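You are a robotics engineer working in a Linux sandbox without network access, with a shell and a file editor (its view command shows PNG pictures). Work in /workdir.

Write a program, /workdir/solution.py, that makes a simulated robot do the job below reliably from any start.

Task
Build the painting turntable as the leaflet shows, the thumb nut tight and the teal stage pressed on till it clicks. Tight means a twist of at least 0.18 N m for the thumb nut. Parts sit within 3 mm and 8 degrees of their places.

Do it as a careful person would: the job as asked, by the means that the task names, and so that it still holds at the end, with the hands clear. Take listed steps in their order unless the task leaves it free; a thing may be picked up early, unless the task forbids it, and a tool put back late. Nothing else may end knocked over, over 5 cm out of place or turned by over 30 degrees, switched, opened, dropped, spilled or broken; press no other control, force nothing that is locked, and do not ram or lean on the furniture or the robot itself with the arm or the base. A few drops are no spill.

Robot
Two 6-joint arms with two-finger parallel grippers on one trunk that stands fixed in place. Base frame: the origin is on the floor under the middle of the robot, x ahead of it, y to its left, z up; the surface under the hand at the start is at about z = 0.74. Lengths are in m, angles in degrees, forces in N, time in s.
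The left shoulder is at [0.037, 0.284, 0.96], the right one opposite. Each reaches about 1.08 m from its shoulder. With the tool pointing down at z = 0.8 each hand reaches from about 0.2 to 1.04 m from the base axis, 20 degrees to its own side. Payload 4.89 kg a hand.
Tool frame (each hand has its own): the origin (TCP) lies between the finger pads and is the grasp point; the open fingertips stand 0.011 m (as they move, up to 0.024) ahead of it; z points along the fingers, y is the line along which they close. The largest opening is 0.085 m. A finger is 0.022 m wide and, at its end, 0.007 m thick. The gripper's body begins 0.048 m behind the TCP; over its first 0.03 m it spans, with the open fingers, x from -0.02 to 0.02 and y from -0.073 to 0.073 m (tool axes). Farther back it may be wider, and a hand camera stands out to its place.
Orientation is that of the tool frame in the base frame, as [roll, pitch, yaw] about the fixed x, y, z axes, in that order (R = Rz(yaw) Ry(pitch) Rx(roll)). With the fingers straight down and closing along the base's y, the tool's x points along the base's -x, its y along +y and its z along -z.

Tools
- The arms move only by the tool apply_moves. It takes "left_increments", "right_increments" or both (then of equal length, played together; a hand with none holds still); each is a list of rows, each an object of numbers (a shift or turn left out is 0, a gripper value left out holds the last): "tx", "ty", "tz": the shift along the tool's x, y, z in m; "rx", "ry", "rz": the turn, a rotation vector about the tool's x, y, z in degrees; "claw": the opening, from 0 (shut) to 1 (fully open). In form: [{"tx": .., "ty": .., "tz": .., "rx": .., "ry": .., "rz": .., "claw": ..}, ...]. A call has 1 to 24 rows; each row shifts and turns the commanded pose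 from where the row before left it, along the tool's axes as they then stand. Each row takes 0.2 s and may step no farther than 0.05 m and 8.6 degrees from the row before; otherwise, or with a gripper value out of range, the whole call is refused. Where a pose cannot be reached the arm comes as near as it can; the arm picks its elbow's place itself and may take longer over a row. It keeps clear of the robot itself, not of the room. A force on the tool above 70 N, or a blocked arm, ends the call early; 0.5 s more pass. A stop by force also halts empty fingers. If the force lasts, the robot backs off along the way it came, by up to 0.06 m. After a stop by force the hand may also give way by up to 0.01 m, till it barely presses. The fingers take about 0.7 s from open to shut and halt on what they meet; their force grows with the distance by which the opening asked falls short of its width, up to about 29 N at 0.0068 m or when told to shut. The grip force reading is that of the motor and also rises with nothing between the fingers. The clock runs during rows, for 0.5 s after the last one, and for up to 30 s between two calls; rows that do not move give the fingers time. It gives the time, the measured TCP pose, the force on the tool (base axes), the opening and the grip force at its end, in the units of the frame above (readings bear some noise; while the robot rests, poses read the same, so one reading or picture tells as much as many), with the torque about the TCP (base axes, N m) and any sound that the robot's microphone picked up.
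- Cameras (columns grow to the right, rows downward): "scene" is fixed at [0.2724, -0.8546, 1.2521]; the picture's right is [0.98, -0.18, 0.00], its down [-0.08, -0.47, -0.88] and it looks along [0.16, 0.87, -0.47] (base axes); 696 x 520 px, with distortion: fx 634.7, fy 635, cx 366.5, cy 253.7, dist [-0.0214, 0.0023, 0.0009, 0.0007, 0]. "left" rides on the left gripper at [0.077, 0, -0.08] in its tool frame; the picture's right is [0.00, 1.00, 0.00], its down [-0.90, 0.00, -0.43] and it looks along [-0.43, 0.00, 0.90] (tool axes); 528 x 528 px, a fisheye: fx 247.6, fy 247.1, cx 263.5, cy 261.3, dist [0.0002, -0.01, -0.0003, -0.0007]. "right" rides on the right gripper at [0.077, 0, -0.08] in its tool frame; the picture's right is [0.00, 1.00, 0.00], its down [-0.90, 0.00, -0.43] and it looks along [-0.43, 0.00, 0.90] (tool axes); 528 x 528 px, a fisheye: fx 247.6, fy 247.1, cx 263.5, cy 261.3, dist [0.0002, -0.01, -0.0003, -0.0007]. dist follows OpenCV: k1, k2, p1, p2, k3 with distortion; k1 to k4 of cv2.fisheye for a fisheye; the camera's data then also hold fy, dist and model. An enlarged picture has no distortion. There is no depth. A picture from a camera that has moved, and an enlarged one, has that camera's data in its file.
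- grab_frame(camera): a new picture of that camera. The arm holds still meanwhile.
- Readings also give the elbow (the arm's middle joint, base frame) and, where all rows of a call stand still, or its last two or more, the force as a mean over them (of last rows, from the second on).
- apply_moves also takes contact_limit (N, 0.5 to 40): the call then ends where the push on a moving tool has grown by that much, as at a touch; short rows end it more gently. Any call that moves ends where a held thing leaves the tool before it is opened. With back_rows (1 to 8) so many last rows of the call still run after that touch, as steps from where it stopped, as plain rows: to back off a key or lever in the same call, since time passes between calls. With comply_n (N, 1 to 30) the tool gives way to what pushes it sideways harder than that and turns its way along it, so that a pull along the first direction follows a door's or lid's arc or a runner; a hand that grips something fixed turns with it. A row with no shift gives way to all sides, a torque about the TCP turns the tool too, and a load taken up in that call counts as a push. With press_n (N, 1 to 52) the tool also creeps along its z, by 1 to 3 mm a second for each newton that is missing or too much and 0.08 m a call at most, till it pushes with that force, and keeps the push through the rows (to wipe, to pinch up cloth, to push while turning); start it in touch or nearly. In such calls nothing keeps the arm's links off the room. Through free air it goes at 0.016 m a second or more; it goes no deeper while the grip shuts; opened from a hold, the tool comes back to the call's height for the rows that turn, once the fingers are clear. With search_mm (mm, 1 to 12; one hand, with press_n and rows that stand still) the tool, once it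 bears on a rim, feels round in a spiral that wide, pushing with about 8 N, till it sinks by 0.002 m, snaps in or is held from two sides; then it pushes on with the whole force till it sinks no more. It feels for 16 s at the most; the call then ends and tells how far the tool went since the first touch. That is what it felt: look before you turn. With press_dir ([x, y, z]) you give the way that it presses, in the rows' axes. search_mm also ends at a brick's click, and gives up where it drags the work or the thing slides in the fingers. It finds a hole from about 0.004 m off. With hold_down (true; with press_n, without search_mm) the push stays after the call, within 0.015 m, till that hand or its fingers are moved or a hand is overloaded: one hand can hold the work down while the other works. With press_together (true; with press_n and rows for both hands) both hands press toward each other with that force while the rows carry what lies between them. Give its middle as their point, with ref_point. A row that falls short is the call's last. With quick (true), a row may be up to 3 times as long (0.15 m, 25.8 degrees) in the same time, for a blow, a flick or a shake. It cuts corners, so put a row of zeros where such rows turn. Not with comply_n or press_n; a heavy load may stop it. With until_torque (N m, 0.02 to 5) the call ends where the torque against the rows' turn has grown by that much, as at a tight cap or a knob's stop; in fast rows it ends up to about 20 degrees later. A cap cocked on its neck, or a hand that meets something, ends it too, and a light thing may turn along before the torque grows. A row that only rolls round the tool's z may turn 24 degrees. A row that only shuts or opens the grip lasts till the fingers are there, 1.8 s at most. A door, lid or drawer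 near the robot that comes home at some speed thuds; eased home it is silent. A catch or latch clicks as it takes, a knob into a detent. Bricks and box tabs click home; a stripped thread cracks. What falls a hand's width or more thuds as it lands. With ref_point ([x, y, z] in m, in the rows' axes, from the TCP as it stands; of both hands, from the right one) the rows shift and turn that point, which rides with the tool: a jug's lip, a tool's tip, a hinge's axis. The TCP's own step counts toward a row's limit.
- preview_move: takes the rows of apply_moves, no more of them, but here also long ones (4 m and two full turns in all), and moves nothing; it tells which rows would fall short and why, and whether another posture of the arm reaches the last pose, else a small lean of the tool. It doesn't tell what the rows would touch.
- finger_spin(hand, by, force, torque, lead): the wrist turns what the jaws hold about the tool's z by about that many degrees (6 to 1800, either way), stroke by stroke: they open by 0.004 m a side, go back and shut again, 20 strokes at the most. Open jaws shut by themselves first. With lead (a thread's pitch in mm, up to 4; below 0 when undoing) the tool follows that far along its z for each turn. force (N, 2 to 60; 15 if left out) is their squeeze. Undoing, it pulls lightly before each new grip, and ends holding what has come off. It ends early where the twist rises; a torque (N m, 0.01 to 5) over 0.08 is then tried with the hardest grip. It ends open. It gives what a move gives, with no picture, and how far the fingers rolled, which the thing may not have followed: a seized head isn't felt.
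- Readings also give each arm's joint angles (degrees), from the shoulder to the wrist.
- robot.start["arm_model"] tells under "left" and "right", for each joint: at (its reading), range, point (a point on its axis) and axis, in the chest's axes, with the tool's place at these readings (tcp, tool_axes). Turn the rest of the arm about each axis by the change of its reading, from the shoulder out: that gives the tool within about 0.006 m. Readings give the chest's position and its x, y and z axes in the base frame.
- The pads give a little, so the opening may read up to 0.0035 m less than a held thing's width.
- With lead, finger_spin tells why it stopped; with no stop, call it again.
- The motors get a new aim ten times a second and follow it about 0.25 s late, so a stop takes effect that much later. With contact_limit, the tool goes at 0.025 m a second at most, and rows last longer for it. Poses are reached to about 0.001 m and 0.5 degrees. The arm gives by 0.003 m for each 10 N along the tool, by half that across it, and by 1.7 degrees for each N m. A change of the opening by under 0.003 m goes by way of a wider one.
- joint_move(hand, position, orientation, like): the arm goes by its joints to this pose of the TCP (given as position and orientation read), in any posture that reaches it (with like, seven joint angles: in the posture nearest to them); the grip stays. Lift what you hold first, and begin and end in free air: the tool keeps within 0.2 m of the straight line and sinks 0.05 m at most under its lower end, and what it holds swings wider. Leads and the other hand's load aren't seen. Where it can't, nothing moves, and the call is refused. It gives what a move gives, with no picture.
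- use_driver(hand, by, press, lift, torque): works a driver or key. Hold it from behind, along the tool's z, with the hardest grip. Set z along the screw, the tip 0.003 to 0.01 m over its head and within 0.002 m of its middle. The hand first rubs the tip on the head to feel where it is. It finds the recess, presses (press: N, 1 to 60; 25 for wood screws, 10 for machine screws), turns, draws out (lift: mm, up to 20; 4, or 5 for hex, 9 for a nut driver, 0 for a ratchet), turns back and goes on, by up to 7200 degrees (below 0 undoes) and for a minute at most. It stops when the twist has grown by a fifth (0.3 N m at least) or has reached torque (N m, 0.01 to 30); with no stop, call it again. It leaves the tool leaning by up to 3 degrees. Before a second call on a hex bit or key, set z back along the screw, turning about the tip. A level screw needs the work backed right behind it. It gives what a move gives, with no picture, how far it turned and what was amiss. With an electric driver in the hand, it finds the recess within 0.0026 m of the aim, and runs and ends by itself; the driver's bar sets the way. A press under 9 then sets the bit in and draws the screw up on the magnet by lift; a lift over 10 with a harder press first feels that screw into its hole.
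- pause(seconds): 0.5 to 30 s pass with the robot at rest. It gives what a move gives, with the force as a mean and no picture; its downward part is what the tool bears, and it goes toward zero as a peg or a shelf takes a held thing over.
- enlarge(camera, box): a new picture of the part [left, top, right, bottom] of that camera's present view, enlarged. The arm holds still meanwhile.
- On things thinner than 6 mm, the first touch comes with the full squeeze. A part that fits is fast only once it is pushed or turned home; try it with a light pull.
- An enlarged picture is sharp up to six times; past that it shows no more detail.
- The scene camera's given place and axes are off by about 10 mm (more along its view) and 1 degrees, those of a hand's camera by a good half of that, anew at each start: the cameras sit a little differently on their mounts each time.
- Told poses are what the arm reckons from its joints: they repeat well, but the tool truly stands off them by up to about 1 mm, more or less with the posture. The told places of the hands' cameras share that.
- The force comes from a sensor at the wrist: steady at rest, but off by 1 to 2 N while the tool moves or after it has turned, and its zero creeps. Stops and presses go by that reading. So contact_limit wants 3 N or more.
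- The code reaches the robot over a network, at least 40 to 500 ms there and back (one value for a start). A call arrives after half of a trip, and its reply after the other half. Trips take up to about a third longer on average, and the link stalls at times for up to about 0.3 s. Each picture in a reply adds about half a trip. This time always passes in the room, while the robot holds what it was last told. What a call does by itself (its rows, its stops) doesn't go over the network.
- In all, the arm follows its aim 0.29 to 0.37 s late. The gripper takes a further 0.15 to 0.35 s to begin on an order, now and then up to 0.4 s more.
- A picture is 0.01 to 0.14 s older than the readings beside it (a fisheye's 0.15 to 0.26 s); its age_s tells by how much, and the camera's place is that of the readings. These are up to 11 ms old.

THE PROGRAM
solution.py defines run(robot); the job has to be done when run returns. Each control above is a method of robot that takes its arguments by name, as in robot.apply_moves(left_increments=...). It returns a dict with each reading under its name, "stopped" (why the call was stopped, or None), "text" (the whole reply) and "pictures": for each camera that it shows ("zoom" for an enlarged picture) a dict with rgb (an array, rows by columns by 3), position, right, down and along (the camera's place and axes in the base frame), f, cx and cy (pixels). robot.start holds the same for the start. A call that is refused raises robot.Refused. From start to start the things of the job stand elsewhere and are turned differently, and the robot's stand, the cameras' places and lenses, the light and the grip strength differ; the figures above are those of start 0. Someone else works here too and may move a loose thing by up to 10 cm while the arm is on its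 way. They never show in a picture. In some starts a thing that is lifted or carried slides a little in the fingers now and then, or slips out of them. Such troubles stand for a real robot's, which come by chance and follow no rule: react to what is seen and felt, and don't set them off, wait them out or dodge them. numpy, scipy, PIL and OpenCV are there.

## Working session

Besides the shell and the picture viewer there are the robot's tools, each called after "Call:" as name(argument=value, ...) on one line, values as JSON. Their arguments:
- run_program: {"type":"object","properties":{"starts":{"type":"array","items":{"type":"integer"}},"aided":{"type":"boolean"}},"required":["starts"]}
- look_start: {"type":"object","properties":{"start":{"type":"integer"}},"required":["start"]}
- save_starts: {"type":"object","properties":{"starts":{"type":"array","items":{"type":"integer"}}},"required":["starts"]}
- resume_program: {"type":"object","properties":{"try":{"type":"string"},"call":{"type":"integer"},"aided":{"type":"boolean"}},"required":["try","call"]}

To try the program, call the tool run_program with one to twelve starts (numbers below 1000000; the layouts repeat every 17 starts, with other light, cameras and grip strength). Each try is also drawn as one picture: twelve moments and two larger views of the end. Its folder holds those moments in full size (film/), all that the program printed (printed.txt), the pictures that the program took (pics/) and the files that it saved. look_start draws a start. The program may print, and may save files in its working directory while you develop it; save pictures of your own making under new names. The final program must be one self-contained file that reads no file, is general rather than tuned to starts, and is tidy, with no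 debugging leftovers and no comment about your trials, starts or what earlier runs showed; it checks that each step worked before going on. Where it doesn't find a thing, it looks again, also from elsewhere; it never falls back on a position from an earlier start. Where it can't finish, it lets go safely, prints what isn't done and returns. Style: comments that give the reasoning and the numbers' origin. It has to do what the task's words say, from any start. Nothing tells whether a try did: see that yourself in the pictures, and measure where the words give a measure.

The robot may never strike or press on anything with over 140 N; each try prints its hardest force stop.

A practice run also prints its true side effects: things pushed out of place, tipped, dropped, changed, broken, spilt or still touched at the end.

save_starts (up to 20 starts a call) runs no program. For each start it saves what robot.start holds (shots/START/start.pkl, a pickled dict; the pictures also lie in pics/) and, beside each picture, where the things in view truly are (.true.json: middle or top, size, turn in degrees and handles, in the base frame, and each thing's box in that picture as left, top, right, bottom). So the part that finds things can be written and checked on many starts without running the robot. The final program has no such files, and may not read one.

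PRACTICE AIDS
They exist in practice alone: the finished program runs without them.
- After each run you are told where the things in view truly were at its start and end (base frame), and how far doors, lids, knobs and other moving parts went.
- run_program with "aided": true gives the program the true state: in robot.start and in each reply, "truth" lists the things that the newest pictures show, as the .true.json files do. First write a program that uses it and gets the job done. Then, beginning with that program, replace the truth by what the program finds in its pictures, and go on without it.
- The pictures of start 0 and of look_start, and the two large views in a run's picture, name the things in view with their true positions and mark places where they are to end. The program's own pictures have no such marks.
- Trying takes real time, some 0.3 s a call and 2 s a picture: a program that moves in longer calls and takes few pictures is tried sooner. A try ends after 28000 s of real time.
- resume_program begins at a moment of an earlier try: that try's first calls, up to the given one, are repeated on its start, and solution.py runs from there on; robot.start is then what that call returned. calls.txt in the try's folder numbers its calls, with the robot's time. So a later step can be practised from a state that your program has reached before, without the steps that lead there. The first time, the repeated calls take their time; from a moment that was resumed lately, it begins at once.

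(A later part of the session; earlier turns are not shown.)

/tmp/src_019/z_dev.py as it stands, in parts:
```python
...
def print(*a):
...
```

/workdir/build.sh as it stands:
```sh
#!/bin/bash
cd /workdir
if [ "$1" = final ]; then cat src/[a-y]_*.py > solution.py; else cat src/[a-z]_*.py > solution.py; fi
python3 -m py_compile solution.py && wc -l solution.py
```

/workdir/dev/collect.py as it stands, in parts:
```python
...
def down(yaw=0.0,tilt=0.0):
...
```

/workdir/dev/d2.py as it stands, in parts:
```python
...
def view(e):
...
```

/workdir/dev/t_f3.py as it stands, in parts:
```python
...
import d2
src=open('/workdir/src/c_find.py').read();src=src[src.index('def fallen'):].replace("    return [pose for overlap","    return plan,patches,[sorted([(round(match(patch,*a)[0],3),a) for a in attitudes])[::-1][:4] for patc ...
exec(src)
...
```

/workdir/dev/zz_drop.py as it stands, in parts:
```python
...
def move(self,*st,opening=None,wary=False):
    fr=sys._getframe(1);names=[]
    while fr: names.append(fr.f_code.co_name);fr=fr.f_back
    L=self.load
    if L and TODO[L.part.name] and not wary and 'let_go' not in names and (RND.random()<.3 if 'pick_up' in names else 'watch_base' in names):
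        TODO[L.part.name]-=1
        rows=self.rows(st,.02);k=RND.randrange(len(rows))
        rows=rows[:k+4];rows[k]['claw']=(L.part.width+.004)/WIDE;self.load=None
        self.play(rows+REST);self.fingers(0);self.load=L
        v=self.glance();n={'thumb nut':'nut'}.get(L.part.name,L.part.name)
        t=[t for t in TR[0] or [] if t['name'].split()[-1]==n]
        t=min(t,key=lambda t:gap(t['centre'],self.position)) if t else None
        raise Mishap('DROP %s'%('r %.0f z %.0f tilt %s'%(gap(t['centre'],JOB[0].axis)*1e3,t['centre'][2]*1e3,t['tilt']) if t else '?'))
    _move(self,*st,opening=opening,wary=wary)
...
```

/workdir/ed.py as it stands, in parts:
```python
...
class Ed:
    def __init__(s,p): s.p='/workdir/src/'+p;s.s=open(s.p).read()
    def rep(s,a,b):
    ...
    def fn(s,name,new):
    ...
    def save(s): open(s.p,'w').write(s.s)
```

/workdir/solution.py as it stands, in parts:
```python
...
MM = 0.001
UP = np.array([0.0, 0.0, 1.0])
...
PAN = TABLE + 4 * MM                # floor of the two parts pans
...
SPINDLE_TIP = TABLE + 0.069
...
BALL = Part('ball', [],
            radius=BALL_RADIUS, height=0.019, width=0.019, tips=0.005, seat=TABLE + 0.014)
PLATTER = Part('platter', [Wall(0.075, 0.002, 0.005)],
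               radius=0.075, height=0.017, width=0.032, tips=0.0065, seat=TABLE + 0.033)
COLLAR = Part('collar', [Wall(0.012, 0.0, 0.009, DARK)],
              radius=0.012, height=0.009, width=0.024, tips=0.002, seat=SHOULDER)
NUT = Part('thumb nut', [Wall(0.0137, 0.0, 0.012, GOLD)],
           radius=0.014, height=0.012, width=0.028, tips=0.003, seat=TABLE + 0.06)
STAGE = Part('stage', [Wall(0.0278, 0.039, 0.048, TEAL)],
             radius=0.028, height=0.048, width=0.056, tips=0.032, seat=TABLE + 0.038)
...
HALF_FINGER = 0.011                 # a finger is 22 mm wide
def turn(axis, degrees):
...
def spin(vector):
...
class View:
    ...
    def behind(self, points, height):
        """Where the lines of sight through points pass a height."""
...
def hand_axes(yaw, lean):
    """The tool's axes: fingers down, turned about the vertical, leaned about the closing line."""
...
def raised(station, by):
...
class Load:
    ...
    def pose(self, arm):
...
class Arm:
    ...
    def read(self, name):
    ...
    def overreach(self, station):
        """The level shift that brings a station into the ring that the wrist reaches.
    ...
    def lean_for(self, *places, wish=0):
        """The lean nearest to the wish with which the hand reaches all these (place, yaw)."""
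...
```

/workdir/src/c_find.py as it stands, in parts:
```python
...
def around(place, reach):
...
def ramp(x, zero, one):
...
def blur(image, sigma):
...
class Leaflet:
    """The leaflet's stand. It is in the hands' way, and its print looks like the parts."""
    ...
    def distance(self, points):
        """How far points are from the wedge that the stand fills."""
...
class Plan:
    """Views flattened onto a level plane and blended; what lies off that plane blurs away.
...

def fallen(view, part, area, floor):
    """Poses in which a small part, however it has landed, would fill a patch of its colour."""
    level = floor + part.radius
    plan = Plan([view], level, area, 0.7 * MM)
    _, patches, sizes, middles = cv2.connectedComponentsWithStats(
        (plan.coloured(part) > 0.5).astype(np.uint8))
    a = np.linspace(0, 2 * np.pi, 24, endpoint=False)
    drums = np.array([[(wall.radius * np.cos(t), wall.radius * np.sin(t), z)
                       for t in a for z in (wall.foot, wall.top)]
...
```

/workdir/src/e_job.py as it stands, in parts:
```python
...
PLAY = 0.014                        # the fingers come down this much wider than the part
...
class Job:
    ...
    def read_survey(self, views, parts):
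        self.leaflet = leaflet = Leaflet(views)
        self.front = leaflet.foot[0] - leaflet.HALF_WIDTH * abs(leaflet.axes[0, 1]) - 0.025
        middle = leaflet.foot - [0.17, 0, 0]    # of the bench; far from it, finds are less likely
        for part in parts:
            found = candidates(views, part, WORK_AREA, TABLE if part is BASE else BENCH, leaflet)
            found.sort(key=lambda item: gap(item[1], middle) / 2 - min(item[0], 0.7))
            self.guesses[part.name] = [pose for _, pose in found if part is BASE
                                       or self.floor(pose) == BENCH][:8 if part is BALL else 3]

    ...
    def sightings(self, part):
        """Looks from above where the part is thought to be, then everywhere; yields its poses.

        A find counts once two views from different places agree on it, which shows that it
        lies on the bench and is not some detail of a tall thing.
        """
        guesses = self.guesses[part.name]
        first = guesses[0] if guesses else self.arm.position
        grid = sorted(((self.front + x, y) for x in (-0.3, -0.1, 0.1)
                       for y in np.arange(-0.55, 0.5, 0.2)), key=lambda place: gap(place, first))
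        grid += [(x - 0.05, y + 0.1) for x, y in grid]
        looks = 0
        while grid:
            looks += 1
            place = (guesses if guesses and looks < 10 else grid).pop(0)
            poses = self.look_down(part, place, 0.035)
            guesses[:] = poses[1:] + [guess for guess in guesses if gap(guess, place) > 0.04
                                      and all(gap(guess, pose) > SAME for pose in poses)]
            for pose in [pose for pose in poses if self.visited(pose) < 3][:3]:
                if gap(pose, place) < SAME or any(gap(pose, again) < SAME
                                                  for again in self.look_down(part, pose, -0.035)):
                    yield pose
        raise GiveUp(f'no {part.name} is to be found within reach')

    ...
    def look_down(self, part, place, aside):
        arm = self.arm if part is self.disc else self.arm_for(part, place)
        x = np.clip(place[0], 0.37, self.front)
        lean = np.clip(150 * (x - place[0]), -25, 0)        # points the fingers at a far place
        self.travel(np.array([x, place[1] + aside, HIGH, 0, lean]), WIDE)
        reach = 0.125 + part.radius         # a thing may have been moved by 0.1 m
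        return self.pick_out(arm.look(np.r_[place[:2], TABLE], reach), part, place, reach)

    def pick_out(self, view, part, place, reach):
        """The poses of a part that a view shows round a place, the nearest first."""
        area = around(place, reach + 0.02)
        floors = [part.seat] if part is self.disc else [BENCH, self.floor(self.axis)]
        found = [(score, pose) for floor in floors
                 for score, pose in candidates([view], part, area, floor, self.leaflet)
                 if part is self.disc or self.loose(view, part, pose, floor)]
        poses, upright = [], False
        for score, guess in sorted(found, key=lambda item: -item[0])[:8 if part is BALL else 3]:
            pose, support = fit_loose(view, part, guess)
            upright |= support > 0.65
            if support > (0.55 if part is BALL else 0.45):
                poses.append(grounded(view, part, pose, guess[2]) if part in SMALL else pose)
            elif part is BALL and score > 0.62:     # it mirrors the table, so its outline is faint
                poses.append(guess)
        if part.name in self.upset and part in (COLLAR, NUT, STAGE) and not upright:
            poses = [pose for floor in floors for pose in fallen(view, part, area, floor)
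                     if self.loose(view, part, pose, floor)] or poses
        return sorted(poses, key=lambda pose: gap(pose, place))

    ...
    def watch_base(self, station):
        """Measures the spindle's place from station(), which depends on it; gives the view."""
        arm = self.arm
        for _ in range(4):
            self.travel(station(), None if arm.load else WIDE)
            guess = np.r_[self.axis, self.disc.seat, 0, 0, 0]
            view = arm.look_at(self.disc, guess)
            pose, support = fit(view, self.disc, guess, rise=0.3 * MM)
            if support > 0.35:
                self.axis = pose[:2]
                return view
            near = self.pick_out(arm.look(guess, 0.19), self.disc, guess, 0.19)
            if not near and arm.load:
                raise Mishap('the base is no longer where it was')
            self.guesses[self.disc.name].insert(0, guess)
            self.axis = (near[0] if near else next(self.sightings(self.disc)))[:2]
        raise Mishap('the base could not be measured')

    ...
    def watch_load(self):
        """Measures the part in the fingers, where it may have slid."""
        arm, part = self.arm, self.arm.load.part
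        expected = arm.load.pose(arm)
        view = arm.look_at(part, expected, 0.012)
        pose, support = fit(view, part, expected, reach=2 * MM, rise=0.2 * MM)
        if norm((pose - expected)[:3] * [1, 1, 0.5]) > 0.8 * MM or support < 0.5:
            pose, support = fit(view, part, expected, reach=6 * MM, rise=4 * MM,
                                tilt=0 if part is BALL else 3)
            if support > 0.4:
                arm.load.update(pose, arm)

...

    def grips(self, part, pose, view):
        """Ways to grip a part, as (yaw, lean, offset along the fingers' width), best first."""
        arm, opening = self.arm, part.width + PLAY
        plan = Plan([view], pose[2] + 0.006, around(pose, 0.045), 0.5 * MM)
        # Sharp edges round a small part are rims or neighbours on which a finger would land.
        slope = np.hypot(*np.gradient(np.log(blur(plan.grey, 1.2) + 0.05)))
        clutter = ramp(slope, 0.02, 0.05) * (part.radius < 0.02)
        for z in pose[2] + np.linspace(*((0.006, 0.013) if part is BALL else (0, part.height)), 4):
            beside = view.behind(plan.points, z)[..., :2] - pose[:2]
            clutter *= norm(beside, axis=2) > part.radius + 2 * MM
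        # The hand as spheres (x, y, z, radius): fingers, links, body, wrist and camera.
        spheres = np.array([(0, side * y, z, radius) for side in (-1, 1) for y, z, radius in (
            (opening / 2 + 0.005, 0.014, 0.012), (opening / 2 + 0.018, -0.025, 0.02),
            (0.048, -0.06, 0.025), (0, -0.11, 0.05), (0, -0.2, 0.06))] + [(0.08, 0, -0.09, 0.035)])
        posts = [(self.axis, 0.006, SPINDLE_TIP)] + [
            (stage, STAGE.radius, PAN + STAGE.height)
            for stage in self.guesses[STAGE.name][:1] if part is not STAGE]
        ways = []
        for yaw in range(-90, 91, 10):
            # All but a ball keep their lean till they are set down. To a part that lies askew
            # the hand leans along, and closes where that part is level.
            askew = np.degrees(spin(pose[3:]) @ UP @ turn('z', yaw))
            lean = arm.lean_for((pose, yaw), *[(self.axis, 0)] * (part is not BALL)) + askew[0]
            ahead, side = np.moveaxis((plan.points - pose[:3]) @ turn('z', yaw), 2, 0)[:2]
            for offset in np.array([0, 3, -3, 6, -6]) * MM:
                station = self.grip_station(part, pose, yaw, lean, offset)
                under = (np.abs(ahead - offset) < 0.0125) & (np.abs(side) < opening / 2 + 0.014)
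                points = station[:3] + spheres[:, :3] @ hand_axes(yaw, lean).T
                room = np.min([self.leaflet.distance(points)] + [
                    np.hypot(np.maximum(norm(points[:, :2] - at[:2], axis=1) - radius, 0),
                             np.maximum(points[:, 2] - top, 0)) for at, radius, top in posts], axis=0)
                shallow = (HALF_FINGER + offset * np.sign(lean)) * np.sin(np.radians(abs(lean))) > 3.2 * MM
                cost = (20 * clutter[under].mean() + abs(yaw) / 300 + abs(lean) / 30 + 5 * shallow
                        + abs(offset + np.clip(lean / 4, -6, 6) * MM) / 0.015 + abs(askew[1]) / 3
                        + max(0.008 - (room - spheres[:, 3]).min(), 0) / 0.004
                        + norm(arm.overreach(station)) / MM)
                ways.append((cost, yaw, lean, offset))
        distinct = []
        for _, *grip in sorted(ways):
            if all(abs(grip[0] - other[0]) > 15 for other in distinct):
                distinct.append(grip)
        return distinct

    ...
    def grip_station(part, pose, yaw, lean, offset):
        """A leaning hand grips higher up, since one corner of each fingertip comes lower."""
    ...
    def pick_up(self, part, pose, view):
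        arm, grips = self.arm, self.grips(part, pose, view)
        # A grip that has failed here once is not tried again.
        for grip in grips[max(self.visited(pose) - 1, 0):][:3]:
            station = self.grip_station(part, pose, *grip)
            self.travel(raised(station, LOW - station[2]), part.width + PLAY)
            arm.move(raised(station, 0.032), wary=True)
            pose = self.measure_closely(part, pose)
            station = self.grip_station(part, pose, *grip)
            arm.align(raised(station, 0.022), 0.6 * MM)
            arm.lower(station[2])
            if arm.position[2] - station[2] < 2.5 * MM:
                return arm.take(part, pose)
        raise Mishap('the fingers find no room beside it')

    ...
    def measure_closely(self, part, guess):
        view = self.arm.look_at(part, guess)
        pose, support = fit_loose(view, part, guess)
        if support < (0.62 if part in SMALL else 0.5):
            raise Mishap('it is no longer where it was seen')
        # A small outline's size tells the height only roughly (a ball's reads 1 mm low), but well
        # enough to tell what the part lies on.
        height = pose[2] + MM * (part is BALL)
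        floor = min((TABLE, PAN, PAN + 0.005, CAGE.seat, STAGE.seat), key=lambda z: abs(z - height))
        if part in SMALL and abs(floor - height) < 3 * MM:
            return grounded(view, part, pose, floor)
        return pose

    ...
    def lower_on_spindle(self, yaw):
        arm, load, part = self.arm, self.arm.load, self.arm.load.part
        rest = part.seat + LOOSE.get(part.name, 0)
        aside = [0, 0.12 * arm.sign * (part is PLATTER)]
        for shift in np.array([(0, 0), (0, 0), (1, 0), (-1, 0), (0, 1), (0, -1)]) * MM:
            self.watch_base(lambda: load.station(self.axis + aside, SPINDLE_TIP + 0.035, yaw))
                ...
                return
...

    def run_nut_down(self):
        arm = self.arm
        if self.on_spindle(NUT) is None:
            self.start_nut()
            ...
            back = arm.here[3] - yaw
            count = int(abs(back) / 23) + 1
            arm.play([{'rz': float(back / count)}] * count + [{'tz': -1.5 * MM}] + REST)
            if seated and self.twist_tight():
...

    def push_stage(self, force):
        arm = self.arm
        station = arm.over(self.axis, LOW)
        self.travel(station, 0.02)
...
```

```bash
cd /workdir && cat > /tmp/e4.py <<'E'
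import sys,re; sys.path.insert(0,'/workdir')
from ed import Ed
c=Ed('c_find.py')
c.rep('''def fallen(view''','''def clutter(view, part, pose):
    """Points round a part, and how much each lies on a sharp edge: a pan's rim or a neighbour."""
    plan = Plan([view], pose[2] + 0.006, around(pose, 0.045), 0.5 * MM)
    slope = np.hypot(*np.gradient(np.log(blur(plan.grey, 1.2) + 0.05)))
    # Only for the low parts do the fingers come down that far. The part's own edges do not count.
    edges = ramp(slope, 0.02, 0.05) * (part in (BALL, COLLAR, NUT))
    for z in np.linspace(*((0.006, 0.013) if part is BALL else (0, part.height)), 4):
        beside = view.behind(plan.points, pose[2] + z)[..., :2] - pose[:2]
        edges *= norm(beside, axis=2) > part.radius + 2 * MM
    return plan.points, edges


def fallen(view''').save()
e=Ed('e_job.py')
e.fn('grips','''    def grips(self, part, pose, view):
        """Ways to grip a part, as (yaw, lean, offset along the fingers' width), best first."""
        arm, opening = self.arm, part.width + PLAY
        points, edges = clutter(view, part, pose)
        ways = []
        for yaw in range(-90, 91, 10):
            # All but a ball keep their lean till they are set down. To a part that lies askew
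            # the hand leans along, and closes where that part is level.
            askew = np.degrees(spin(pose[3:]) @ UP @ turn('z', yaw))
            lean = arm.lean_for((pose, yaw), *[(self.axis, 0)] * (part is not BALL)) + askew[0]
            ahead, side, _ = np.moveaxis((points - pose[:3]) @ turn('z', yaw), 2, 0)
            for offset in np.array([0, 3, -3, 6, -6]) * MM:
                station = self.grip_station(part, pose, yaw, lean, offset)
                under = (np.abs(ahead - offset) < 0.0125) & (np.abs(side) < opening / 2 + 0.014)
                lost_depth = (HALF_FINGER + offset * np.sign(lean)) * np.sin(np.radians(abs(lean)))
                # What would spoil the grip weighs 1 or more; of the rest, the plainest is best.
                spoilt = (20 * edges[under].mean() + 5 * (lost_depth > 3.2 * MM) + abs(askew[1]) / 3
                          + max(0.008 - self.room(part, station), 0) / 0.004
                          + norm(arm.overreach(station)) / MM)
                awkward = (abs(yaw) / 300 + abs(lean) / 30
                           + abs(offset + np.clip(lean / 4, -6, 6) * MM) / 0.015)
                ways.append((spoilt + awkward, yaw, lean, offset))
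        distinct = []
        for _, *grip in sorted(ways):
            if all(abs(grip[0] - other[0]) > 15 for other in distinct):
                distinct.append(grip)
        return distinct

    def room(self, part, station):
        """How far the hand, open for this part, stays from leaflet, spindle and stage."""
        half = (part.width + PLAY) / 2
        # The hand as spheres (x, y, z, radius): fingers, links, body, wrist and camera.
        spheres = np.array([(0, side * y, z, radius) for side in (-1, 1) for y, z, radius in (
            (half + 0.005, 0.014, 0.012), (half + 0.018, -0.025, 0.02), (0.048, -0.06, 0.025),
            (0, -0.11, 0.05), (0, -0.2, 0.06))] + [(0.08, 0, -0.09, 0.035)])
        middles = station[:3] + spheres[:, :3] @ hand_axes(*station[3:]).T
        posts = [(self.axis, 0.006, SPINDLE_TIP)]
        if part is not STAGE:
            posts += [(at, STAGE.radius, PAN + STAGE.height) for at in self.guesses[STAGE.name][:1]]
        distances = [self.leaflet.distance(middles)]
        for at, radius, top in posts:
            beside, above = norm(middles[:, :2] - at[:2], axis=1) - radius, middles[:, 2] - top
            distances.append(np.hypot(np.maximum(beside, 0), np.maximum(above, 0)))
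        return (np.array(distances) - spheres[:, 3]).min()
''')
e.rep('''        self.leaflet = leaflet = Leaflet(views)
        self.front =''','''        self.leaflet = leaflet = Leaflet(views)
        # The leaflet's nearer corner, less half the thickness of the gripper's body.
        self.front =''')
e.rep('''        grid = sorted(((self.front''','''        # A view covers 0.27 m or more, so these overlap; the second lap looks from between them.
        grid = sorted(((self.front''')
e.rep('''        x = np.clip(place[0], 0.37, self.front)
''','''        x = np.clip(place[0], 0.37, self.front)             # from 0.37 it sees the table's edge
''')
e.rep('''        """The poses of a part that a view shows round a place, the nearest first."""
''','''        """The poses of a part that a view shows round a place, the nearest first.

        Chance edges bear out a third of an outline or so, a real part well over half.
        """
''')
e.rep('''        """Measures the spindle's place from station(), which depends on it; gives the view."""
''','''        """Measures the spindle's place from station(), which depends on it; gives the view.

        The parts on the base and in the hand may hide half of its circles.
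        """
''')
e.rep('''        """Measures the part in the fingers, where it may have slid."""
''','''        """Measures the part in the fingers; it has slid if it is off by more than a fit's error."""
''')
e.rep('''            arm.move(raised(station, 0.032), wary=True)
''','''            arm.move(raised(station, 0.032), wary=True)     # the fingertips still clear the part
''')
e.rep('''        # enough to tell what the part lies on.
''','''        # enough to tell what the part lies on: table, pan, loose platter, base or seated platter.
''')
e.rep('''        arm, load, part = self.arm, self.arm.load, self.arm.load.part
        rest =''','''        """Lowers the part in the hand. If it catches: measures anew, then tries 1 mm each way."""
        arm, load, part = self.arm, self.arm.load, self.arm.load.part
        rest =''')
e.rep('''        aside = [0, 0.12 * arm.sign * (part is PLATTER)]
''','''        aside = [0, 0.12 * arm.sign * (part is PLATTER)]    # or the platter would hide the base
''')
e.rep('''    def run_nut_down(self):
''','''    def run_nut_down(self):
        """Spins the nut down stroke by stroke; tells whether it ends tight on its seat."""
''')
e.rep('''            count = int(abs(back) / 23) + 1
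''','''            count = int(abs(back) / 23) + 1                 # a row may roll by 24 degrees
''')
e.rep('''    def push_stage(self, force):
''','''    def push_stage(self, force):
        """Presses with both fingertips (force in N); tells whether the stage has clicked on."""
''')
e.save()
E
python3 /tmp/e4.py && ./build.sh final && awk 'length>100{print FILENAME":"FNR": "$0}' src/[a-y]_*.py; sed -i "s/^TODO=.*/TODO={'cage':0,'ball':0,'platter':0,'collar':0,'thumb nut':3,'stage':2}/" dev/zz_drop.py; ./build.sh && cat dev/zz_drop.py >> solution.py && python3 -m py_compile solution.py; python3 - <<'E'
import sys; sys.path.insert(0,'/workdir/dev')
from d2 import *
# the split grips() must choose the same grips as before
old={};exec(''.join(open(f).read() for f in sorted(glob.glob('/tmp/src_019/[a-y]_*.py'))),old)
st=pickle.load(open('/workdir/shots/12/start.pkl','rb'))
class R: start=st
n=0
for e in load('/workdir/runs/019_start46'):
    if e['tag']=='fetch' and e['fits'] and n<12:
        nm,g,k,p,s=e['fits'][0];res=[]
        for M in (globals(),old):
            j=M['Job'](R);j.leaflet=e['leaf'];j.axis=e['axis'];j.guesses={'stage':[np.r_[.506,-.322,.744,0,0,0]]};j.arm=j.left if e['cam']=='left' else j.right
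            part=[q for q in (M[x] for x in 'CAGE BALL PLATTER COLLAR NUT STAGE'.split()) if q.name==nm][0]
            res.append(np.array(j.grips(part,p,view(e))[:3]))
        n+=1;print(nm,np.allclose(*res),end='; ')
E
```

```text
1410 solution.py
1493 solution.py
cage True; ball True; ball True; ball True; ball True; ball True; ball True; platter True; platter True; collar True; collar True; collar True; 
```

Call:
run_program(starts=[39,41,42,47,48,49], aided=true)

```text
start 39: the program ran to its end; ended at 1172 s after 710 calls; force stops 0; side effects: none; picture: runs/020_start39/film.png
truly, at the start (base frame, m): turntable base middle [0.506, -0.15, 0.774], turned 15.0 degrees; ball cage middle [0.427, 0.159, 0.752], turned 89.0 degrees; steel ball middle [0.53, 0.247, 0.753], turned -111.0 degrees; steel ball middle [0.375, 0.04, 0.753], turned 72.0 degrees; steel ball middle [0.301, -0.147, 0.749], turned 97.0 degrees; steel ball middle [0.64, 0.216, 0.749], turned -136.0 degrees; steel ball middle [0.464, -0.031, 0.749], turned -5.0 degrees; steel ball middle [0.357, -0.117, 0.749], turned -88.0 degrees; turntable platter middle [0.526, -0.454, 0.752], turned 113.0 degrees; spindle collar middle [0.383, -0.213, 0.744], turned 88.0 degrees; thumb nut middle [0.305, -0.359, 0.746], turned 97.0 degrees; painting stage middle [0.291, -0.447, 0.764], turned 97.0 degrees; platter pan middle [0.469, -0.415, 0.745], turned -90.0 degrees; bearing pan middle [0.454, 0.135, 0.745], turned -90.0 degrees; red hose plug middle [0.721, 0.31, 0.785], turned -90.0 degrees; blue hose plug middle [0.721, 0.365, 0.785], turned -90.0 degrees
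truly, at the end (base frame, m): turntable base middle [0.505, -0.149, 0.774], turned 14.0 degrees; ball cage middle [0.506, -0.149, 0.762], turned 88.0 degrees; steel ball middle [0.505, -0.2, 0.763], turned 38.0 degrees; steel ball middle [0.55, -0.126, 0.763], turned 1.0 degrees; steel ball middle [0.462, -0.173, 0.763], turned 99.0 degrees; steel ball middle [0.549, -0.175, 0.763], turned -138.0 degrees; steel ball middle [0.508, -0.1, 0.763], turned 53.0 degrees; steel ball middle [0.464, -0.123, 0.763], turned -91.0 degrees; turntable platter middle [0.506, -0.149, 0.781], turned 24.0 degrees; spindle collar middle [0.506, -0.149, 0.795], turned 86.0 degrees; thumb nut middle [0.505, -0.149, 0.806], turned 64.0 degrees; painting stage middle [0.506, -0.149, 0.802], turned 68.0 degrees; platter pan middle [0.469, -0.415, 0.745], turned -90.0 degrees; yellow air hose middle [0.613, 0.575, 0.754]; red air hose middle [0.591, 0.4, 0.751]; blue air hose middle [0.626, 0.405, 0.755]
[272] thumb nut: DROP r 277 z 746 tilt 0
[293] thumb nut: DROP r 275 z 746 tilt 180
[331] thumb nut: DROP r 94 z 746 tilt 0
[346] thumb nut: it is no longer where it was seen
[571] stage: DROP r 100 z 765 tilt 80
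[608] stage: DROP r 157 z 773 tilt 169
[709] The turntable is built.
real 2087 sim 1172 pics 165

start 41: the program ran to its end; ended at 1032 s after 583 calls; force stops 0; side effects: none; picture: runs/020_start41/film.png
truly, at the start (base frame, m): turntable base middle [0.486, -0.05, 0.774], turned 4.0 degrees; ball cage middle [0.394, 0.225, 0.752], turned -78.0 degrees; steel ball middle [0.553, 0.314, 0.753], turned 122.0 degrees; steel ball middle [0.336, 0.056, 0.749], turned -93.0 degrees; steel ball middle [0.562, 0.096, 0.749], turned -77.0 degrees; steel ball middle [0.528, 0.393, 0.749], turned -9.0 degrees; steel ball middle [0.474, 0.123, 0.753], turned -128.0 degrees; steel ball middle [0.61, 0.059, 0.749], turned -26.0 degrees; turntable platter middle [0.524, -0.305, 0.752], turned -90.0 degrees; spindle collar middle [0.297, -0.11, 0.744], turned -121.0 degrees; thumb nut middle [0.289, -0.188, 0.746], turned 80.0 degrees; painting stage middle [0.348, -0.302, 0.768], turned 15.0 degrees; bearing pan middle [0.454, 0.235, 0.745], turned -90.0 degrees; turntable leaflet middle [0.742, 0.009, 0.873], turned -89.0 degrees; red hose plug middle [0.721, 0.41, 0.785], turned -90.0 degrees; platter pan middle [0.469, -0.315, 0.745], turned -90.0 degrees
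truly, at the end (base frame, m): turntable base middle [0.486, -0.051, 0.774], turned 4.0 degrees; ball cage middle [0.486, -0.05, 0.762], turned -77.0 degrees; steel ball middle [0.496, -0.099, 0.763], turned 144.0 degrees; steel ball middle [0.437, -0.035, 0.763], turned -103.0 degrees; steel ball middle [0.523, -0.017, 0.763], turned 27.0 degrees; steel ball middle [0.448, -0.084, 0.763], turned -57.0 degrees; steel ball middle [0.534, -0.065, 0.763], turned -39.0 degrees; steel ball middle [0.474, -0.002, 0.763], turned -33.0 degrees; turntable platter middle [0.486, -0.051, 0.781], turned 176.0 degrees; spindle collar middle [0.486, -0.05, 0.795], turned -121.0 degrees; thumb nut middle [0.486, -0.051, 0.806], turned 76.0 degrees; painting stage middle [0.486, -0.051, 0.802], turned 81.0 degrees; red air hose middle [0.591, 0.5, 0.751]; blue air hose middle [0.625, 0.505, 0.755]; yellow air hose middle [0.613, 0.675, 0.754]; platter pan middle [0.469, -0.315, 0.745], turned -90.0 degrees
[283] thumb nut: DROP r 243 z 746 tilt 0
[304] thumb nut: DROP r 198 z 746 tilt 0
[326] thumb nut: DROP r 40 z 784 tilt 0
[491] stage: DROP r 331 z 769 tilt 80
[536] stage: DROP r 283 z 768 tilt 0
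[582] The turntable is built.
real 1690 sim 1032 pics 147

start 42: the program ran to its end; ended at 1288 s after 606 calls; force stops 0; side effects: none; picture: runs/020_start42/film.png
truly, at the start (base frame, m): turntable base middle [0.329, -0.033, 0.774], turned 137.0 degrees; ball cage middle [0.355, 0.289, 0.752], turned -81.0 degrees; steel ball middle [0.481, 0.341, 0.753], turned 107.0 degrees; steel ball middle [0.622, 0.3, 0.749], turned 160.0 degrees; steel ball middle [0.467, 0.009, 0.749], turned 136.0 degrees; steel ball middle [0.421, 0.149, 0.753], turned -138.0 degrees; steel ball middle [0.509, 0.022, 0.749], turned -65.0 degrees; steel ball middle [0.237, 0.17, 0.749], turned -15.0 degrees; turntable platter middle [0.442, -0.276, 0.752], turned -178.0 degrees; spindle collar middle [0.28, -0.168, 0.744], turned 101.0 degrees; thumb nut middle [0.245, -0.43, 0.746], turned -89.0 degrees; painting stage middle [0.349, -0.478, 0.764], turned -128.0 degrees; platter pan middle [0.419, -0.315, 0.745], turned -90.0 degrees; red hose plug middle [0.672, 0.41, 0.785], turned -90.0 degrees; turntable leaflet middle [0.723, 0.026, 0.873], turned -77.0 degrees; bearing pan middle [0.405, 0.235, 0.745], turned -90.0 degrees
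truly, at the end (base frame, m): turntable base middle [0.328, -0.033, 0.774], turned 137.0 degrees; ball cage middle [0.329, -0.033, 0.762], turned -81.0 degrees; steel ball middle [0.338, -0.082, 0.763], turned 147.0 degrees; steel ball middle [0.291, -0.065, 0.763], turned 170.0 degrees; steel ball middle [0.368, -0.001, 0.763], turned 145.0 degrees; steel ball middle [0.376, -0.051, 0.763], turned -157.0 degrees; steel ball middle [0.321, 0.017, 0.763], turned -116.0 degrees; steel ball middle [0.283, -0.015, 0.763], turned -15.0 degrees; turntable platter middle [0.329, -0.032, 0.781], turned 94.0 degrees; spindle collar middle [0.328, -0.033, 0.795], turned 155.0 degrees; thumb nut middle [0.328, -0.033, 0.806], turned -119.0 degrees; painting stage middle [0.329, -0.032, 0.802], turned -44.0 degrees; red air hose middle [0.541, 0.5, 0.751]; blue air hose middle [0.576, 0.505, 0.755]; yellow air hose middle [0.564, 0.675, 0.754]; blue hose plug middle [0.672, 0.545, 0.785], turned -90.0 degrees
[268] thumb nut: DROP r 405 z 746 tilt 0
[305] thumb nut: DROP r 268 z 750 tilt 0
[326] thumb nut: DROP r 209 z 750 tilt 0
[495] stage: DROP r 108 z 764 tilt 180
[549] stage: DROP r 153 z 765 tilt 80
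[605] The turntable is built.
real 1980 sim 1288 pics 150

start 47: the program ran to its end; ended at 942 s after 575 calls; force stops 0; side effects: none; picture: runs/020_start47/film.png
truly, at the start (base frame, m): turntable base middle [0.437, -0.209, 0.774], turned -87.0 degrees; ball cage middle [0.325, 0.051, 0.752], turned -82.0 degrees; steel ball middle [0.469, 0.004, 0.753], turned -138.0 degrees; steel ball middle [0.429, 0.051, 0.753], turned 45.0 degrees; steel ball middle [0.242, -0.14, 0.749], turned -136.0 degrees; steel ball middle [0.472, -0.07, 0.749], turned 129.0 degrees; steel ball middle [0.422, 0.194, 0.753], turned 13.0 degrees; steel ball middle [0.502, 0.185, 0.753], turned -67.0 degrees; turntable platter middle [0.472, -0.493, 0.752], turned 76.0 degrees; spindle collar middle [0.306, -0.112, 0.744], turned 0.0 degrees; thumb nut middle [0.432, -0.368, 0.75], turned -120.0 degrees; painting stage middle [0.291, -0.527, 0.768], turned 25.0 degrees; red hose plug middle [0.672, 0.26, 0.785], turned -90.0 degrees; blue hose plug middle [0.672, 0.315, 0.785], turned -90.0 degrees; blue air hose middle [0.576, 0.355, 0.755]; blue hose plug middle [0.672, 0.395, 0.785], turned -90.0 degrees
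truly, at the end (base frame, m): turntable base middle [0.437, -0.21, 0.774], turned -87.0 degrees; ball cage middle [0.437, -0.209, 0.762], turned -82.0 degrees; steel ball middle [0.483, -0.228, 0.763], turned -58.0 degrees; steel ball middle [0.475, -0.178, 0.763], turned 53.0 degrees; steel ball middle [0.444, -0.259, 0.763], turned 172.0 degrees; steel ball middle [0.429, -0.16, 0.763], turned 88.0 degrees; steel ball middle [0.397, -0.24, 0.763], turned 80.0 degrees; steel ball middle [0.39, -0.191, 0.763], turned 3.0 degrees; turntable platter middle [0.436, -0.21, 0.781], turned -14.0 degrees; spindle collar middle [0.436, -0.21, 0.795], turned -1.0 degrees; thumb nut middle [0.437, -0.21, 0.806], turned -132.0 degrees; painting stage middle [0.436, -0.21, 0.802], turned 29.0 degrees; platter pan middle [0.41, -0.464, 0.745], turned -94.0 degrees; yellow air hose middle [0.564, 0.525, 0.754]; yellow hose plug middle [0.672, 0.565, 0.785], turned -90.0 degrees; yellow hose plug middle [0.672, 0.485, 0.785], turned -90.0 degrees
[277] thumb nut: DROP r 48 z 784 tilt 0
[300] thumb nut: DROP r 29 z 789 tilt 27
[335] thumb nut: DROP r 177 z 750 tilt 0
[510] stage: DROP r 234 z 768 tilt 0
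[532] stage: DROP r 169 z 768 tilt 0
[574] The turntable is built.
real 1595 sim 942 pics 143

start 48: the program ran to its end; ended at 921 s after 560 calls; force stops 0; side effects: none; picture: runs/020_start48/film.png
truly, at the start (base frame, m): turntable base middle [0.571, -0.062, 0.774], turned -4.0 degrees; ball cage middle [0.444, 0.225, 0.752], turned -78.0 degrees; steel ball middle [0.637, 0.05, 0.749], turned -82.0 degrees; steel ball middle [0.661, 0.206, 0.749], turned 16.0 degrees; steel ball middle [0.413, 0.065, 0.749], turned 164.0 degrees; steel ball middle [0.353, 0.005, 0.749], turned -12.0 degrees; steel ball middle [0.484, 0.333, 0.753], turned -147.0 degrees; steel ball middle [0.402, -0.077, 0.749], turned 120.0 degrees; turntable platter middle [0.574, -0.305, 0.752], turned -90.0 degrees; spindle collar middle [0.395, -0.508, 0.744], turned 174.0 degrees; thumb nut middle [0.418, -0.274, 0.75], turned -147.0 degrees; painting stage middle [0.339, -0.366, 0.764], turned 162.0 degrees; bearing pan middle [0.504, 0.235, 0.745], turned -90.0 degrees; turntable leaflet middle [0.825, -0.019, 0.873], turned -86.0 degrees; red hose plug middle [0.772, 0.41, 0.785], turned -90.0 degrees; platter pan middle [0.519, -0.315, 0.745], turned -90.0 degrees
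truly, at the end (base frame, m): turntable base middle [0.571, -0.061, 0.774], turned -4.0 degrees; ball cage middle [0.571, -0.062, 0.762], turned -78.0 degrees; steel ball middle [0.524, -0.046, 0.763], turned -82.0 degrees; steel ball middle [0.535, -0.096, 0.763], turned 31.0 degrees; steel ball middle [0.619, -0.077, 0.763], turned 152.0 degrees; steel ball middle [0.608, -0.028, 0.763], turned -10.0 degrees; steel ball middle [0.582, -0.111, 0.763], turned -116.0 degrees; steel ball middle [0.56, -0.013, 0.763], turned 72.0 degrees; turntable platter middle [0.571, -0.061, 0.781], turned 179.0 degrees; spindle collar middle [0.571, -0.062, 0.795], turned 123.0 degrees; thumb nut middle [0.571, -0.061, 0.806], turned 129.0 degrees; painting stage middle [0.571, -0.061, 0.802], turned 132.0 degrees; red air hose middle [0.641, 0.5, 0.751]; blue air hose middle [0.676, 0.505, 0.755]; platter pan middle [0.519, -0.315, 0.745], turned -90.0 degrees; yellow air hose middle [0.664, 0.675, 0.754]
[301] thumb nut: DROP r 263 z 750 tilt 0
[323] thumb nut: DROP r 214 z 750 tilt 0
[345] thumb nut: DROP r 215 z 750 tilt 0
[501] stage: DROP r 246 z 768 tilt 79
[545] stage: DROP r 1 z 803 tilt 0
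[559] The turntable is built.
real 1442 sim 921 pics 140

start 49: the program ran to its end; ended at 1020 s after 608 calls; force stops 0; side effects: none; picture: runs/020_start49/film.png
truly, at the start (base frame, m): turntable base middle [0.396, 0.032, 0.774], turned 47.0 degrees; ball cage middle [0.315, 0.35, 0.752], turned -72.0 degrees; steel ball middle [0.554, 0.138, 0.749], turned 123.0 degrees; steel ball middle [0.424, 0.242, 0.753], turned -98.0 degrees; steel ball middle [0.536, -0.006, 0.749], turned -107.0 degrees; steel ball middle [0.461, 0.204, 0.753], turned -103.0 degrees; steel ball middle [0.425, 0.367, 0.753], turned -126.0 degrees; steel ball middle [0.261, 0.134, 0.749], turned 127.0 degrees; turntable platter middle [0.477, -0.288, 0.752], turned -17.0 degrees; spindle collar middle [0.403, -0.424, 0.744], turned 5.0 degrees; thumb nut middle [0.258, -0.082, 0.746], turned -97.0 degrees; painting stage middle [0.303, -0.253, 0.768], turned -33.0 degrees; red hose plug middle [0.672, 0.46, 0.785], turned -90.0 degrees; blue hose plug middle [0.672, 0.515, 0.785], turned -90.0 degrees; bearing pan middle [0.389, 0.31, 0.745], turned -89.0 degrees; blue air hose middle [0.576, 0.555, 0.755]
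truly, at the end (base frame, m): turntable base middle [0.396, 0.031, 0.774], turned 47.0 degrees; ball cage middle [0.397, 0.031, 0.762], turned -72.0 degrees; steel ball middle [0.411, -0.017, 0.763], turned 82.0 degrees; steel ball middle [0.348, 0.041, 0.763], turned -118.0 degrees; steel ball middle [0.445, 0.021, 0.763], turned -107.0 degrees; steel ball middle [0.382, 0.079, 0.763], turned -56.0 degrees; steel ball middle [0.363, -0.006, 0.763], turned -117.0 degrees; steel ball middle [0.431, 0.068, 0.763], turned 146.0 degrees; turntable platter middle [0.396, 0.031, 0.781], turned -106.0 degrees; spindle collar middle [0.396, 0.031, 0.795], turned -72.0 degrees; thumb nut middle [0.396, 0.031, 0.806], turned 173.0 degrees; painting stage middle [0.396, 0.031, 0.802], turned 146.0 degrees; red air hose middle [0.541, 0.55, 0.751]; blue air hose middle [0.576, 0.555, 0.755]; blue hose plug middle [0.672, 0.515, 0.785], turned -90.0 degrees; blue hose plug middle [0.672, 0.595, 0.785], turned -90.0 degrees
[277] thumb nut: DROP r 48 z 784 tilt 180
[301] thumb nut: DROP r 42 z 784 tilt 0
[323] thumb nut: DROP r 43 z 784 tilt 0
[510] stage: DROP r 305 z 768 tilt 0
[532] stage: DROP r 111 z 764 tilt 180
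[607] The turntable is built.
real 1694 sim 1020 pics 147
```

```bash
cd /workdir && sed -i "s/^TODO=.*/TODO={'cage':0,'ball':0,'platter':0,'collar':0,'thumb nut':14,'stage':0};TRIES=16/; s/^        raise Mishap('DROP/        if n=='nut' and t and t['tilt']>170: TODO[L.part.name]=0\n        raise Mishap('DROP/" dev/zz_drop.py && ./build.sh && cat dev/zz_drop.py >> solution.py && python3 -m py_compile solution.py
```

```text
1493 solution.py
```

Call:
run_program(starts=[40,42,47,49], aided=true)

```text
start 40: the program ran to its end; ended at 859 s after 529 calls; force stops 0; side effects: none; picture: runs/021_start40/film.png
truly, at the start (base frame, m): turntable base middle [0.595, -0.107, 0.774], turned 167.0 degrees; ball cage middle [0.494, 0.175, 0.752], turned -78.0 degrees; steel ball middle [0.464, 0.026, 0.749], turned -142.0 degrees; steel ball middle [0.694, 0.343, 0.749], turned -107.0 degrees; steel ball middle [0.664, 0.091, 0.753], turned -79.0 degrees; steel ball middle [0.43, -0.057, 0.749], turned -169.0 degrees; steel ball middle [0.6, 0.024, 0.749], turned -116.0 degrees; steel ball middle [0.563, 0.205, 0.753], turned -150.0 degrees; turntable platter middle [0.588, -0.401, 0.752], turned -180.0 degrees; spindle collar middle [0.445, -0.111, 0.744], turned 5.0 degrees; thumb nut middle [0.39, -0.27, 0.746], turned -71.0 degrees; painting stage middle [0.396, -0.441, 0.764], turned 50.0 degrees; red air hose middle [0.691, 0.45, 0.751]; platter pan middle [0.569, -0.365, 0.745], turned -90.0 degrees; red hose plug middle [0.821, 0.36, 0.785], turned -90.0 degrees; blue air hose middle [0.726, 0.455, 0.755]
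truly, at the end (base frame, m): turntable base middle [0.593, -0.11, 0.774], turned 165.0 degrees; ball cage middle [0.594, -0.11, 0.762], turned -79.0 degrees; steel ball middle [0.641, -0.126, 0.763], turned 167.0 degrees; steel ball middle [0.604, -0.16, 0.763], turned -65.0 degrees; steel ball middle [0.584, -0.06, 0.763], turned -79.0 degrees; steel ball middle [0.63, -0.077, 0.763], turned -168.0 degrees; steel ball middle [0.546, -0.094, 0.763], turned -118.0 degrees; steel ball middle [0.555, -0.142, 0.763], turned -138.0 degrees; turntable platter middle [0.593, -0.109, 0.781], turned 90.0 degrees; spindle collar middle [0.593, -0.109, 0.795], turned 5.0 degrees; thumb nut middle [0.593, -0.11, 0.806], turned 110.0 degrees; painting stage middle [0.593, -0.109, 0.802], turned 49.0 degrees; platter pan middle [0.569, -0.365, 0.745], turned -90.0 degrees; red air hose middle [0.691, 0.45, 0.751]; yellow air hose middle [0.713, 0.625, 0.754]; blue air hose middle [0.726, 0.455, 0.755]
[300] thumb nut: DROP r 42 z 784 tilt 180
[340] thumb nut: it is upside down
[528] The turntable is built.
real 1411 sim 858 pics 121

start 42: the program ran to its end; ended at 1197 s after 562 calls; force stops 0; side effects: none; picture: runs/021_start42/film.png
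truly, at the start (base frame, m): turntable base middle [0.329, -0.033, 0.774], turned 137.0 degrees; ball cage middle [0.355, 0.289, 0.752], turned -81.0 degrees; steel ball middle [0.481, 0.341, 0.753], turned 107.0 degrees; steel ball middle [0.622, 0.3, 0.749], turned 160.0 degrees; steel ball middle [0.467, 0.009, 0.749], turned 136.0 degrees; steel ball middle [0.421, 0.149, 0.753], turned -138.0 degrees; steel ball middle [0.509, 0.022, 0.749], turned -65.0 degrees; steel ball middle [0.237, 0.17, 0.749], turned -15.0 degrees; turntable platter middle [0.442, -0.276, 0.752], turned -178.0 degrees; spindle collar middle [0.28, -0.168, 0.744], turned 101.0 degrees; thumb nut middle [0.245, -0.43, 0.746], turned -89.0 degrees; painting stage middle [0.349, -0.478, 0.764], turned -128.0 degrees; platter pan middle [0.419, -0.315, 0.745], turned -90.0 degrees; red hose plug middle [0.672, 0.41, 0.785], turned -90.0 degrees; turntable leaflet middle [0.723, 0.026, 0.873], turned -77.0 degrees; bearing pan middle [0.405, 0.235, 0.745], turned -90.0 degrees
truly, at the end (base frame, m): turntable base middle [0.329, -0.034, 0.774], turned 137.0 degrees; ball cage middle [0.329, -0.034, 0.762], turned -82.0 degrees; steel ball middle [0.289, -0.065, 0.763], turned -155.0 degrees; steel ball middle [0.336, -0.083, 0.763], turned 109.0 degrees; steel ball middle [0.368, -0.003, 0.763], turned 144.0 degrees; steel ball middle [0.375, -0.053, 0.763], turned -158.0 degrees; steel ball middle [0.321, 0.016, 0.763], turned -116.0 degrees; steel ball middle [0.282, -0.016, 0.763], turned -15.0 degrees; turntable platter middle [0.329, -0.034, 0.781], turned 92.0 degrees; spindle collar middle [0.329, -0.034, 0.795], turned 152.0 degrees; thumb nut middle [0.329, -0.034, 0.806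], turned 10.0 degrees; painting stage middle [0.329, -0.034, 0.802], turned -128.0 degrees; red air hose middle [0.541, 0.5, 0.751]; blue air hose middle [0.576, 0.505, 0.755]; yellow air hose middle [0.564, 0.675, 0.754]; blue hose plug middle [0.672, 0.545, 0.785], turned -90.0 degrees
[292] thumb nut: DROP r 246 z 750 tilt 0
[314] thumb nut: DROP r 136 z 746 tilt 180
[352] thumb nut: it is upside down
[561] The turntable is built.
real 1844 sim 1197 pics 133

start 47: the program ran to its end; ended at 896 s after 524 calls; force stops 0; side effects: none; picture: runs/021_start47/film.png
truly, at the start (base frame, m): turntable base middle [0.437, -0.209, 0.774], turned -87.0 degrees; ball cage middle [0.325, 0.051, 0.752], turned -82.0 degrees; steel ball middle [0.469, 0.004, 0.753], turned -138.0 degrees; steel ball middle [0.429, 0.051, 0.753], turned 45.0 degrees; steel ball middle [0.242, -0.14, 0.749], turned -136.0 degrees; steel ball middle [0.472, -0.07, 0.749], turned 129.0 degrees; steel ball middle [0.422, 0.194, 0.753], turned 13.0 degrees; steel ball middle [0.502, 0.185, 0.753], turned -67.0 degrees; turntable platter middle [0.472, -0.493, 0.752], turned 76.0 degrees; spindle collar middle [0.306, -0.112, 0.744], turned 0.0 degrees; thumb nut middle [0.432, -0.368, 0.75], turned -120.0 degrees; painting stage middle [0.291, -0.527, 0.768], turned 25.0 degrees; red hose plug middle [0.672, 0.26, 0.785], turned -90.0 degrees; blue hose plug middle [0.672, 0.315, 0.785], turned -90.0 degrees; blue air hose middle [0.576, 0.355, 0.755]; blue hose plug middle [0.672, 0.395, 0.785], turned -90.0 degrees
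truly, at the end (base frame, m): turntable base middle [0.436, -0.21, 0.774], turned -87.0 degrees; ball cage middle [0.436, -0.21, 0.762], turned -82.0 degrees; steel ball middle [0.475, -0.179, 0.763], turned -49.0 degrees; steel ball middle [0.429, -0.16, 0.763], turned -7.0 degrees; steel ball middle [0.482, -0.229, 0.763], turned -136.0 degrees; steel ball middle [0.39, -0.191, 0.763], turned 130.0 degrees; steel ball middle [0.443, -0.259, 0.763], turned 21.0 degrees; steel ball middle [0.396, -0.241, 0.763], turned 11.0 degrees; turntable platter middle [0.437, -0.21, 0.781], turned -14.0 degrees; spindle collar middle [0.436, -0.21, 0.795], turned 5.0 degrees; thumb nut middle [0.436, -0.21, 0.806], turned 155.0 degrees; painting stage middle [0.437, -0.21, 0.802], turned 36.0 degrees; platter pan middle [0.41, -0.464, 0.745], turned -94.0 degrees; yellow air hose middle [0.564, 0.525, 0.754]; yellow hose plug middle [0.672, 0.565, 0.785], turned -90.0 degrees; yellow hose plug middle [0.672, 0.485, 0.785], turned -90.0 degrees
[272] thumb nut: DROP r 60 z 784 tilt 0
[294] thumb nut: DROP r 41 z 784 tilt 180
[331] thumb nut: it is upside down
[523] The turntable is built.
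real 1509 sim 896 pics 127

start 49: the program ran to its end; ended at 1016 s after 599 calls; force stops 0; side effects: none; picture: runs/021_start49/film.png
truly, at the start (base frame, m): turntable base middle [0.396, 0.032, 0.774], turned 47.0 degrees; ball cage middle [0.315, 0.35, 0.752], turned -72.0 degrees; steel ball middle [0.554, 0.138, 0.749], turned 123.0 degrees; steel ball middle [0.424, 0.242, 0.753], turned -98.0 degrees; steel ball middle [0.536, -0.006, 0.749], turned -107.0 degrees; steel ball middle [0.461, 0.204, 0.753], turned -103.0 degrees; steel ball middle [0.425, 0.367, 0.753], turned -126.0 degrees; steel ball middle [0.261, 0.134, 0.749], turned 127.0 degrees; turntable platter middle [0.477, -0.288, 0.752], turned -17.0 degrees; spindle collar middle [0.403, -0.424, 0.744], turned 5.0 degrees; thumb nut middle [0.258, -0.082, 0.746], turned -97.0 degrees; painting stage middle [0.303, -0.253, 0.768], turned -33.0 degrees; red hose plug middle [0.672, 0.46, 0.785], turned -90.0 degrees; blue hose plug middle [0.672, 0.515, 0.785], turned -90.0 degrees; bearing pan middle [0.389, 0.31, 0.745], turned -89.0 degrees; blue air hose middle [0.576, 0.555, 0.755]
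truly, at the end (base frame, m): turntable base middle [0.396, 0.032, 0.774], turned 47.0 degrees; ball cage middle [0.396, 0.032, 0.762], turned -73.0 degrees; steel ball middle [0.411, -0.016, 0.763], turned 81.0 degrees; steel ball middle [0.347, 0.043, 0.763], turned -118.0 degrees; steel ball middle [0.445, 0.022, 0.763], turned -108.0 degrees; steel ball middle [0.381, 0.08, 0.763], turned -57.0 degrees; steel ball middle [0.362, -0.005, 0.763], turned -118.0 degrees; steel ball middle [0.43, 0.069, 0.763], turned 144.0 degrees; turntable platter middle [0.395, 0.032, 0.781], turned -106.0 degrees; spindle collar middle [0.395, 0.032, 0.795], turned -46.0 degrees; thumb nut middle [0.396, 0.032, 0.806], turned 125.0 degrees; painting stage middle [0.395, 0.032, 0.803], turned -33.0 degrees; red air hose middle [0.541, 0.55, 0.751]; blue air hose middle [0.576, 0.555, 0.755]; blue hose plug middle [0.672, 0.515, 0.785], turned -90.0 degrees; blue hose plug middle [0.672, 0.595, 0.785], turned -90.0 degrees
[271] thumb nut: DROP r 181 z 746 tilt 0
[295] thumb nut: DROP r 45 z 784 tilt 180
[333] thumb nut: it is upside down
[598] The turntable is built.
real 1780 sim 1016 pics 130
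```

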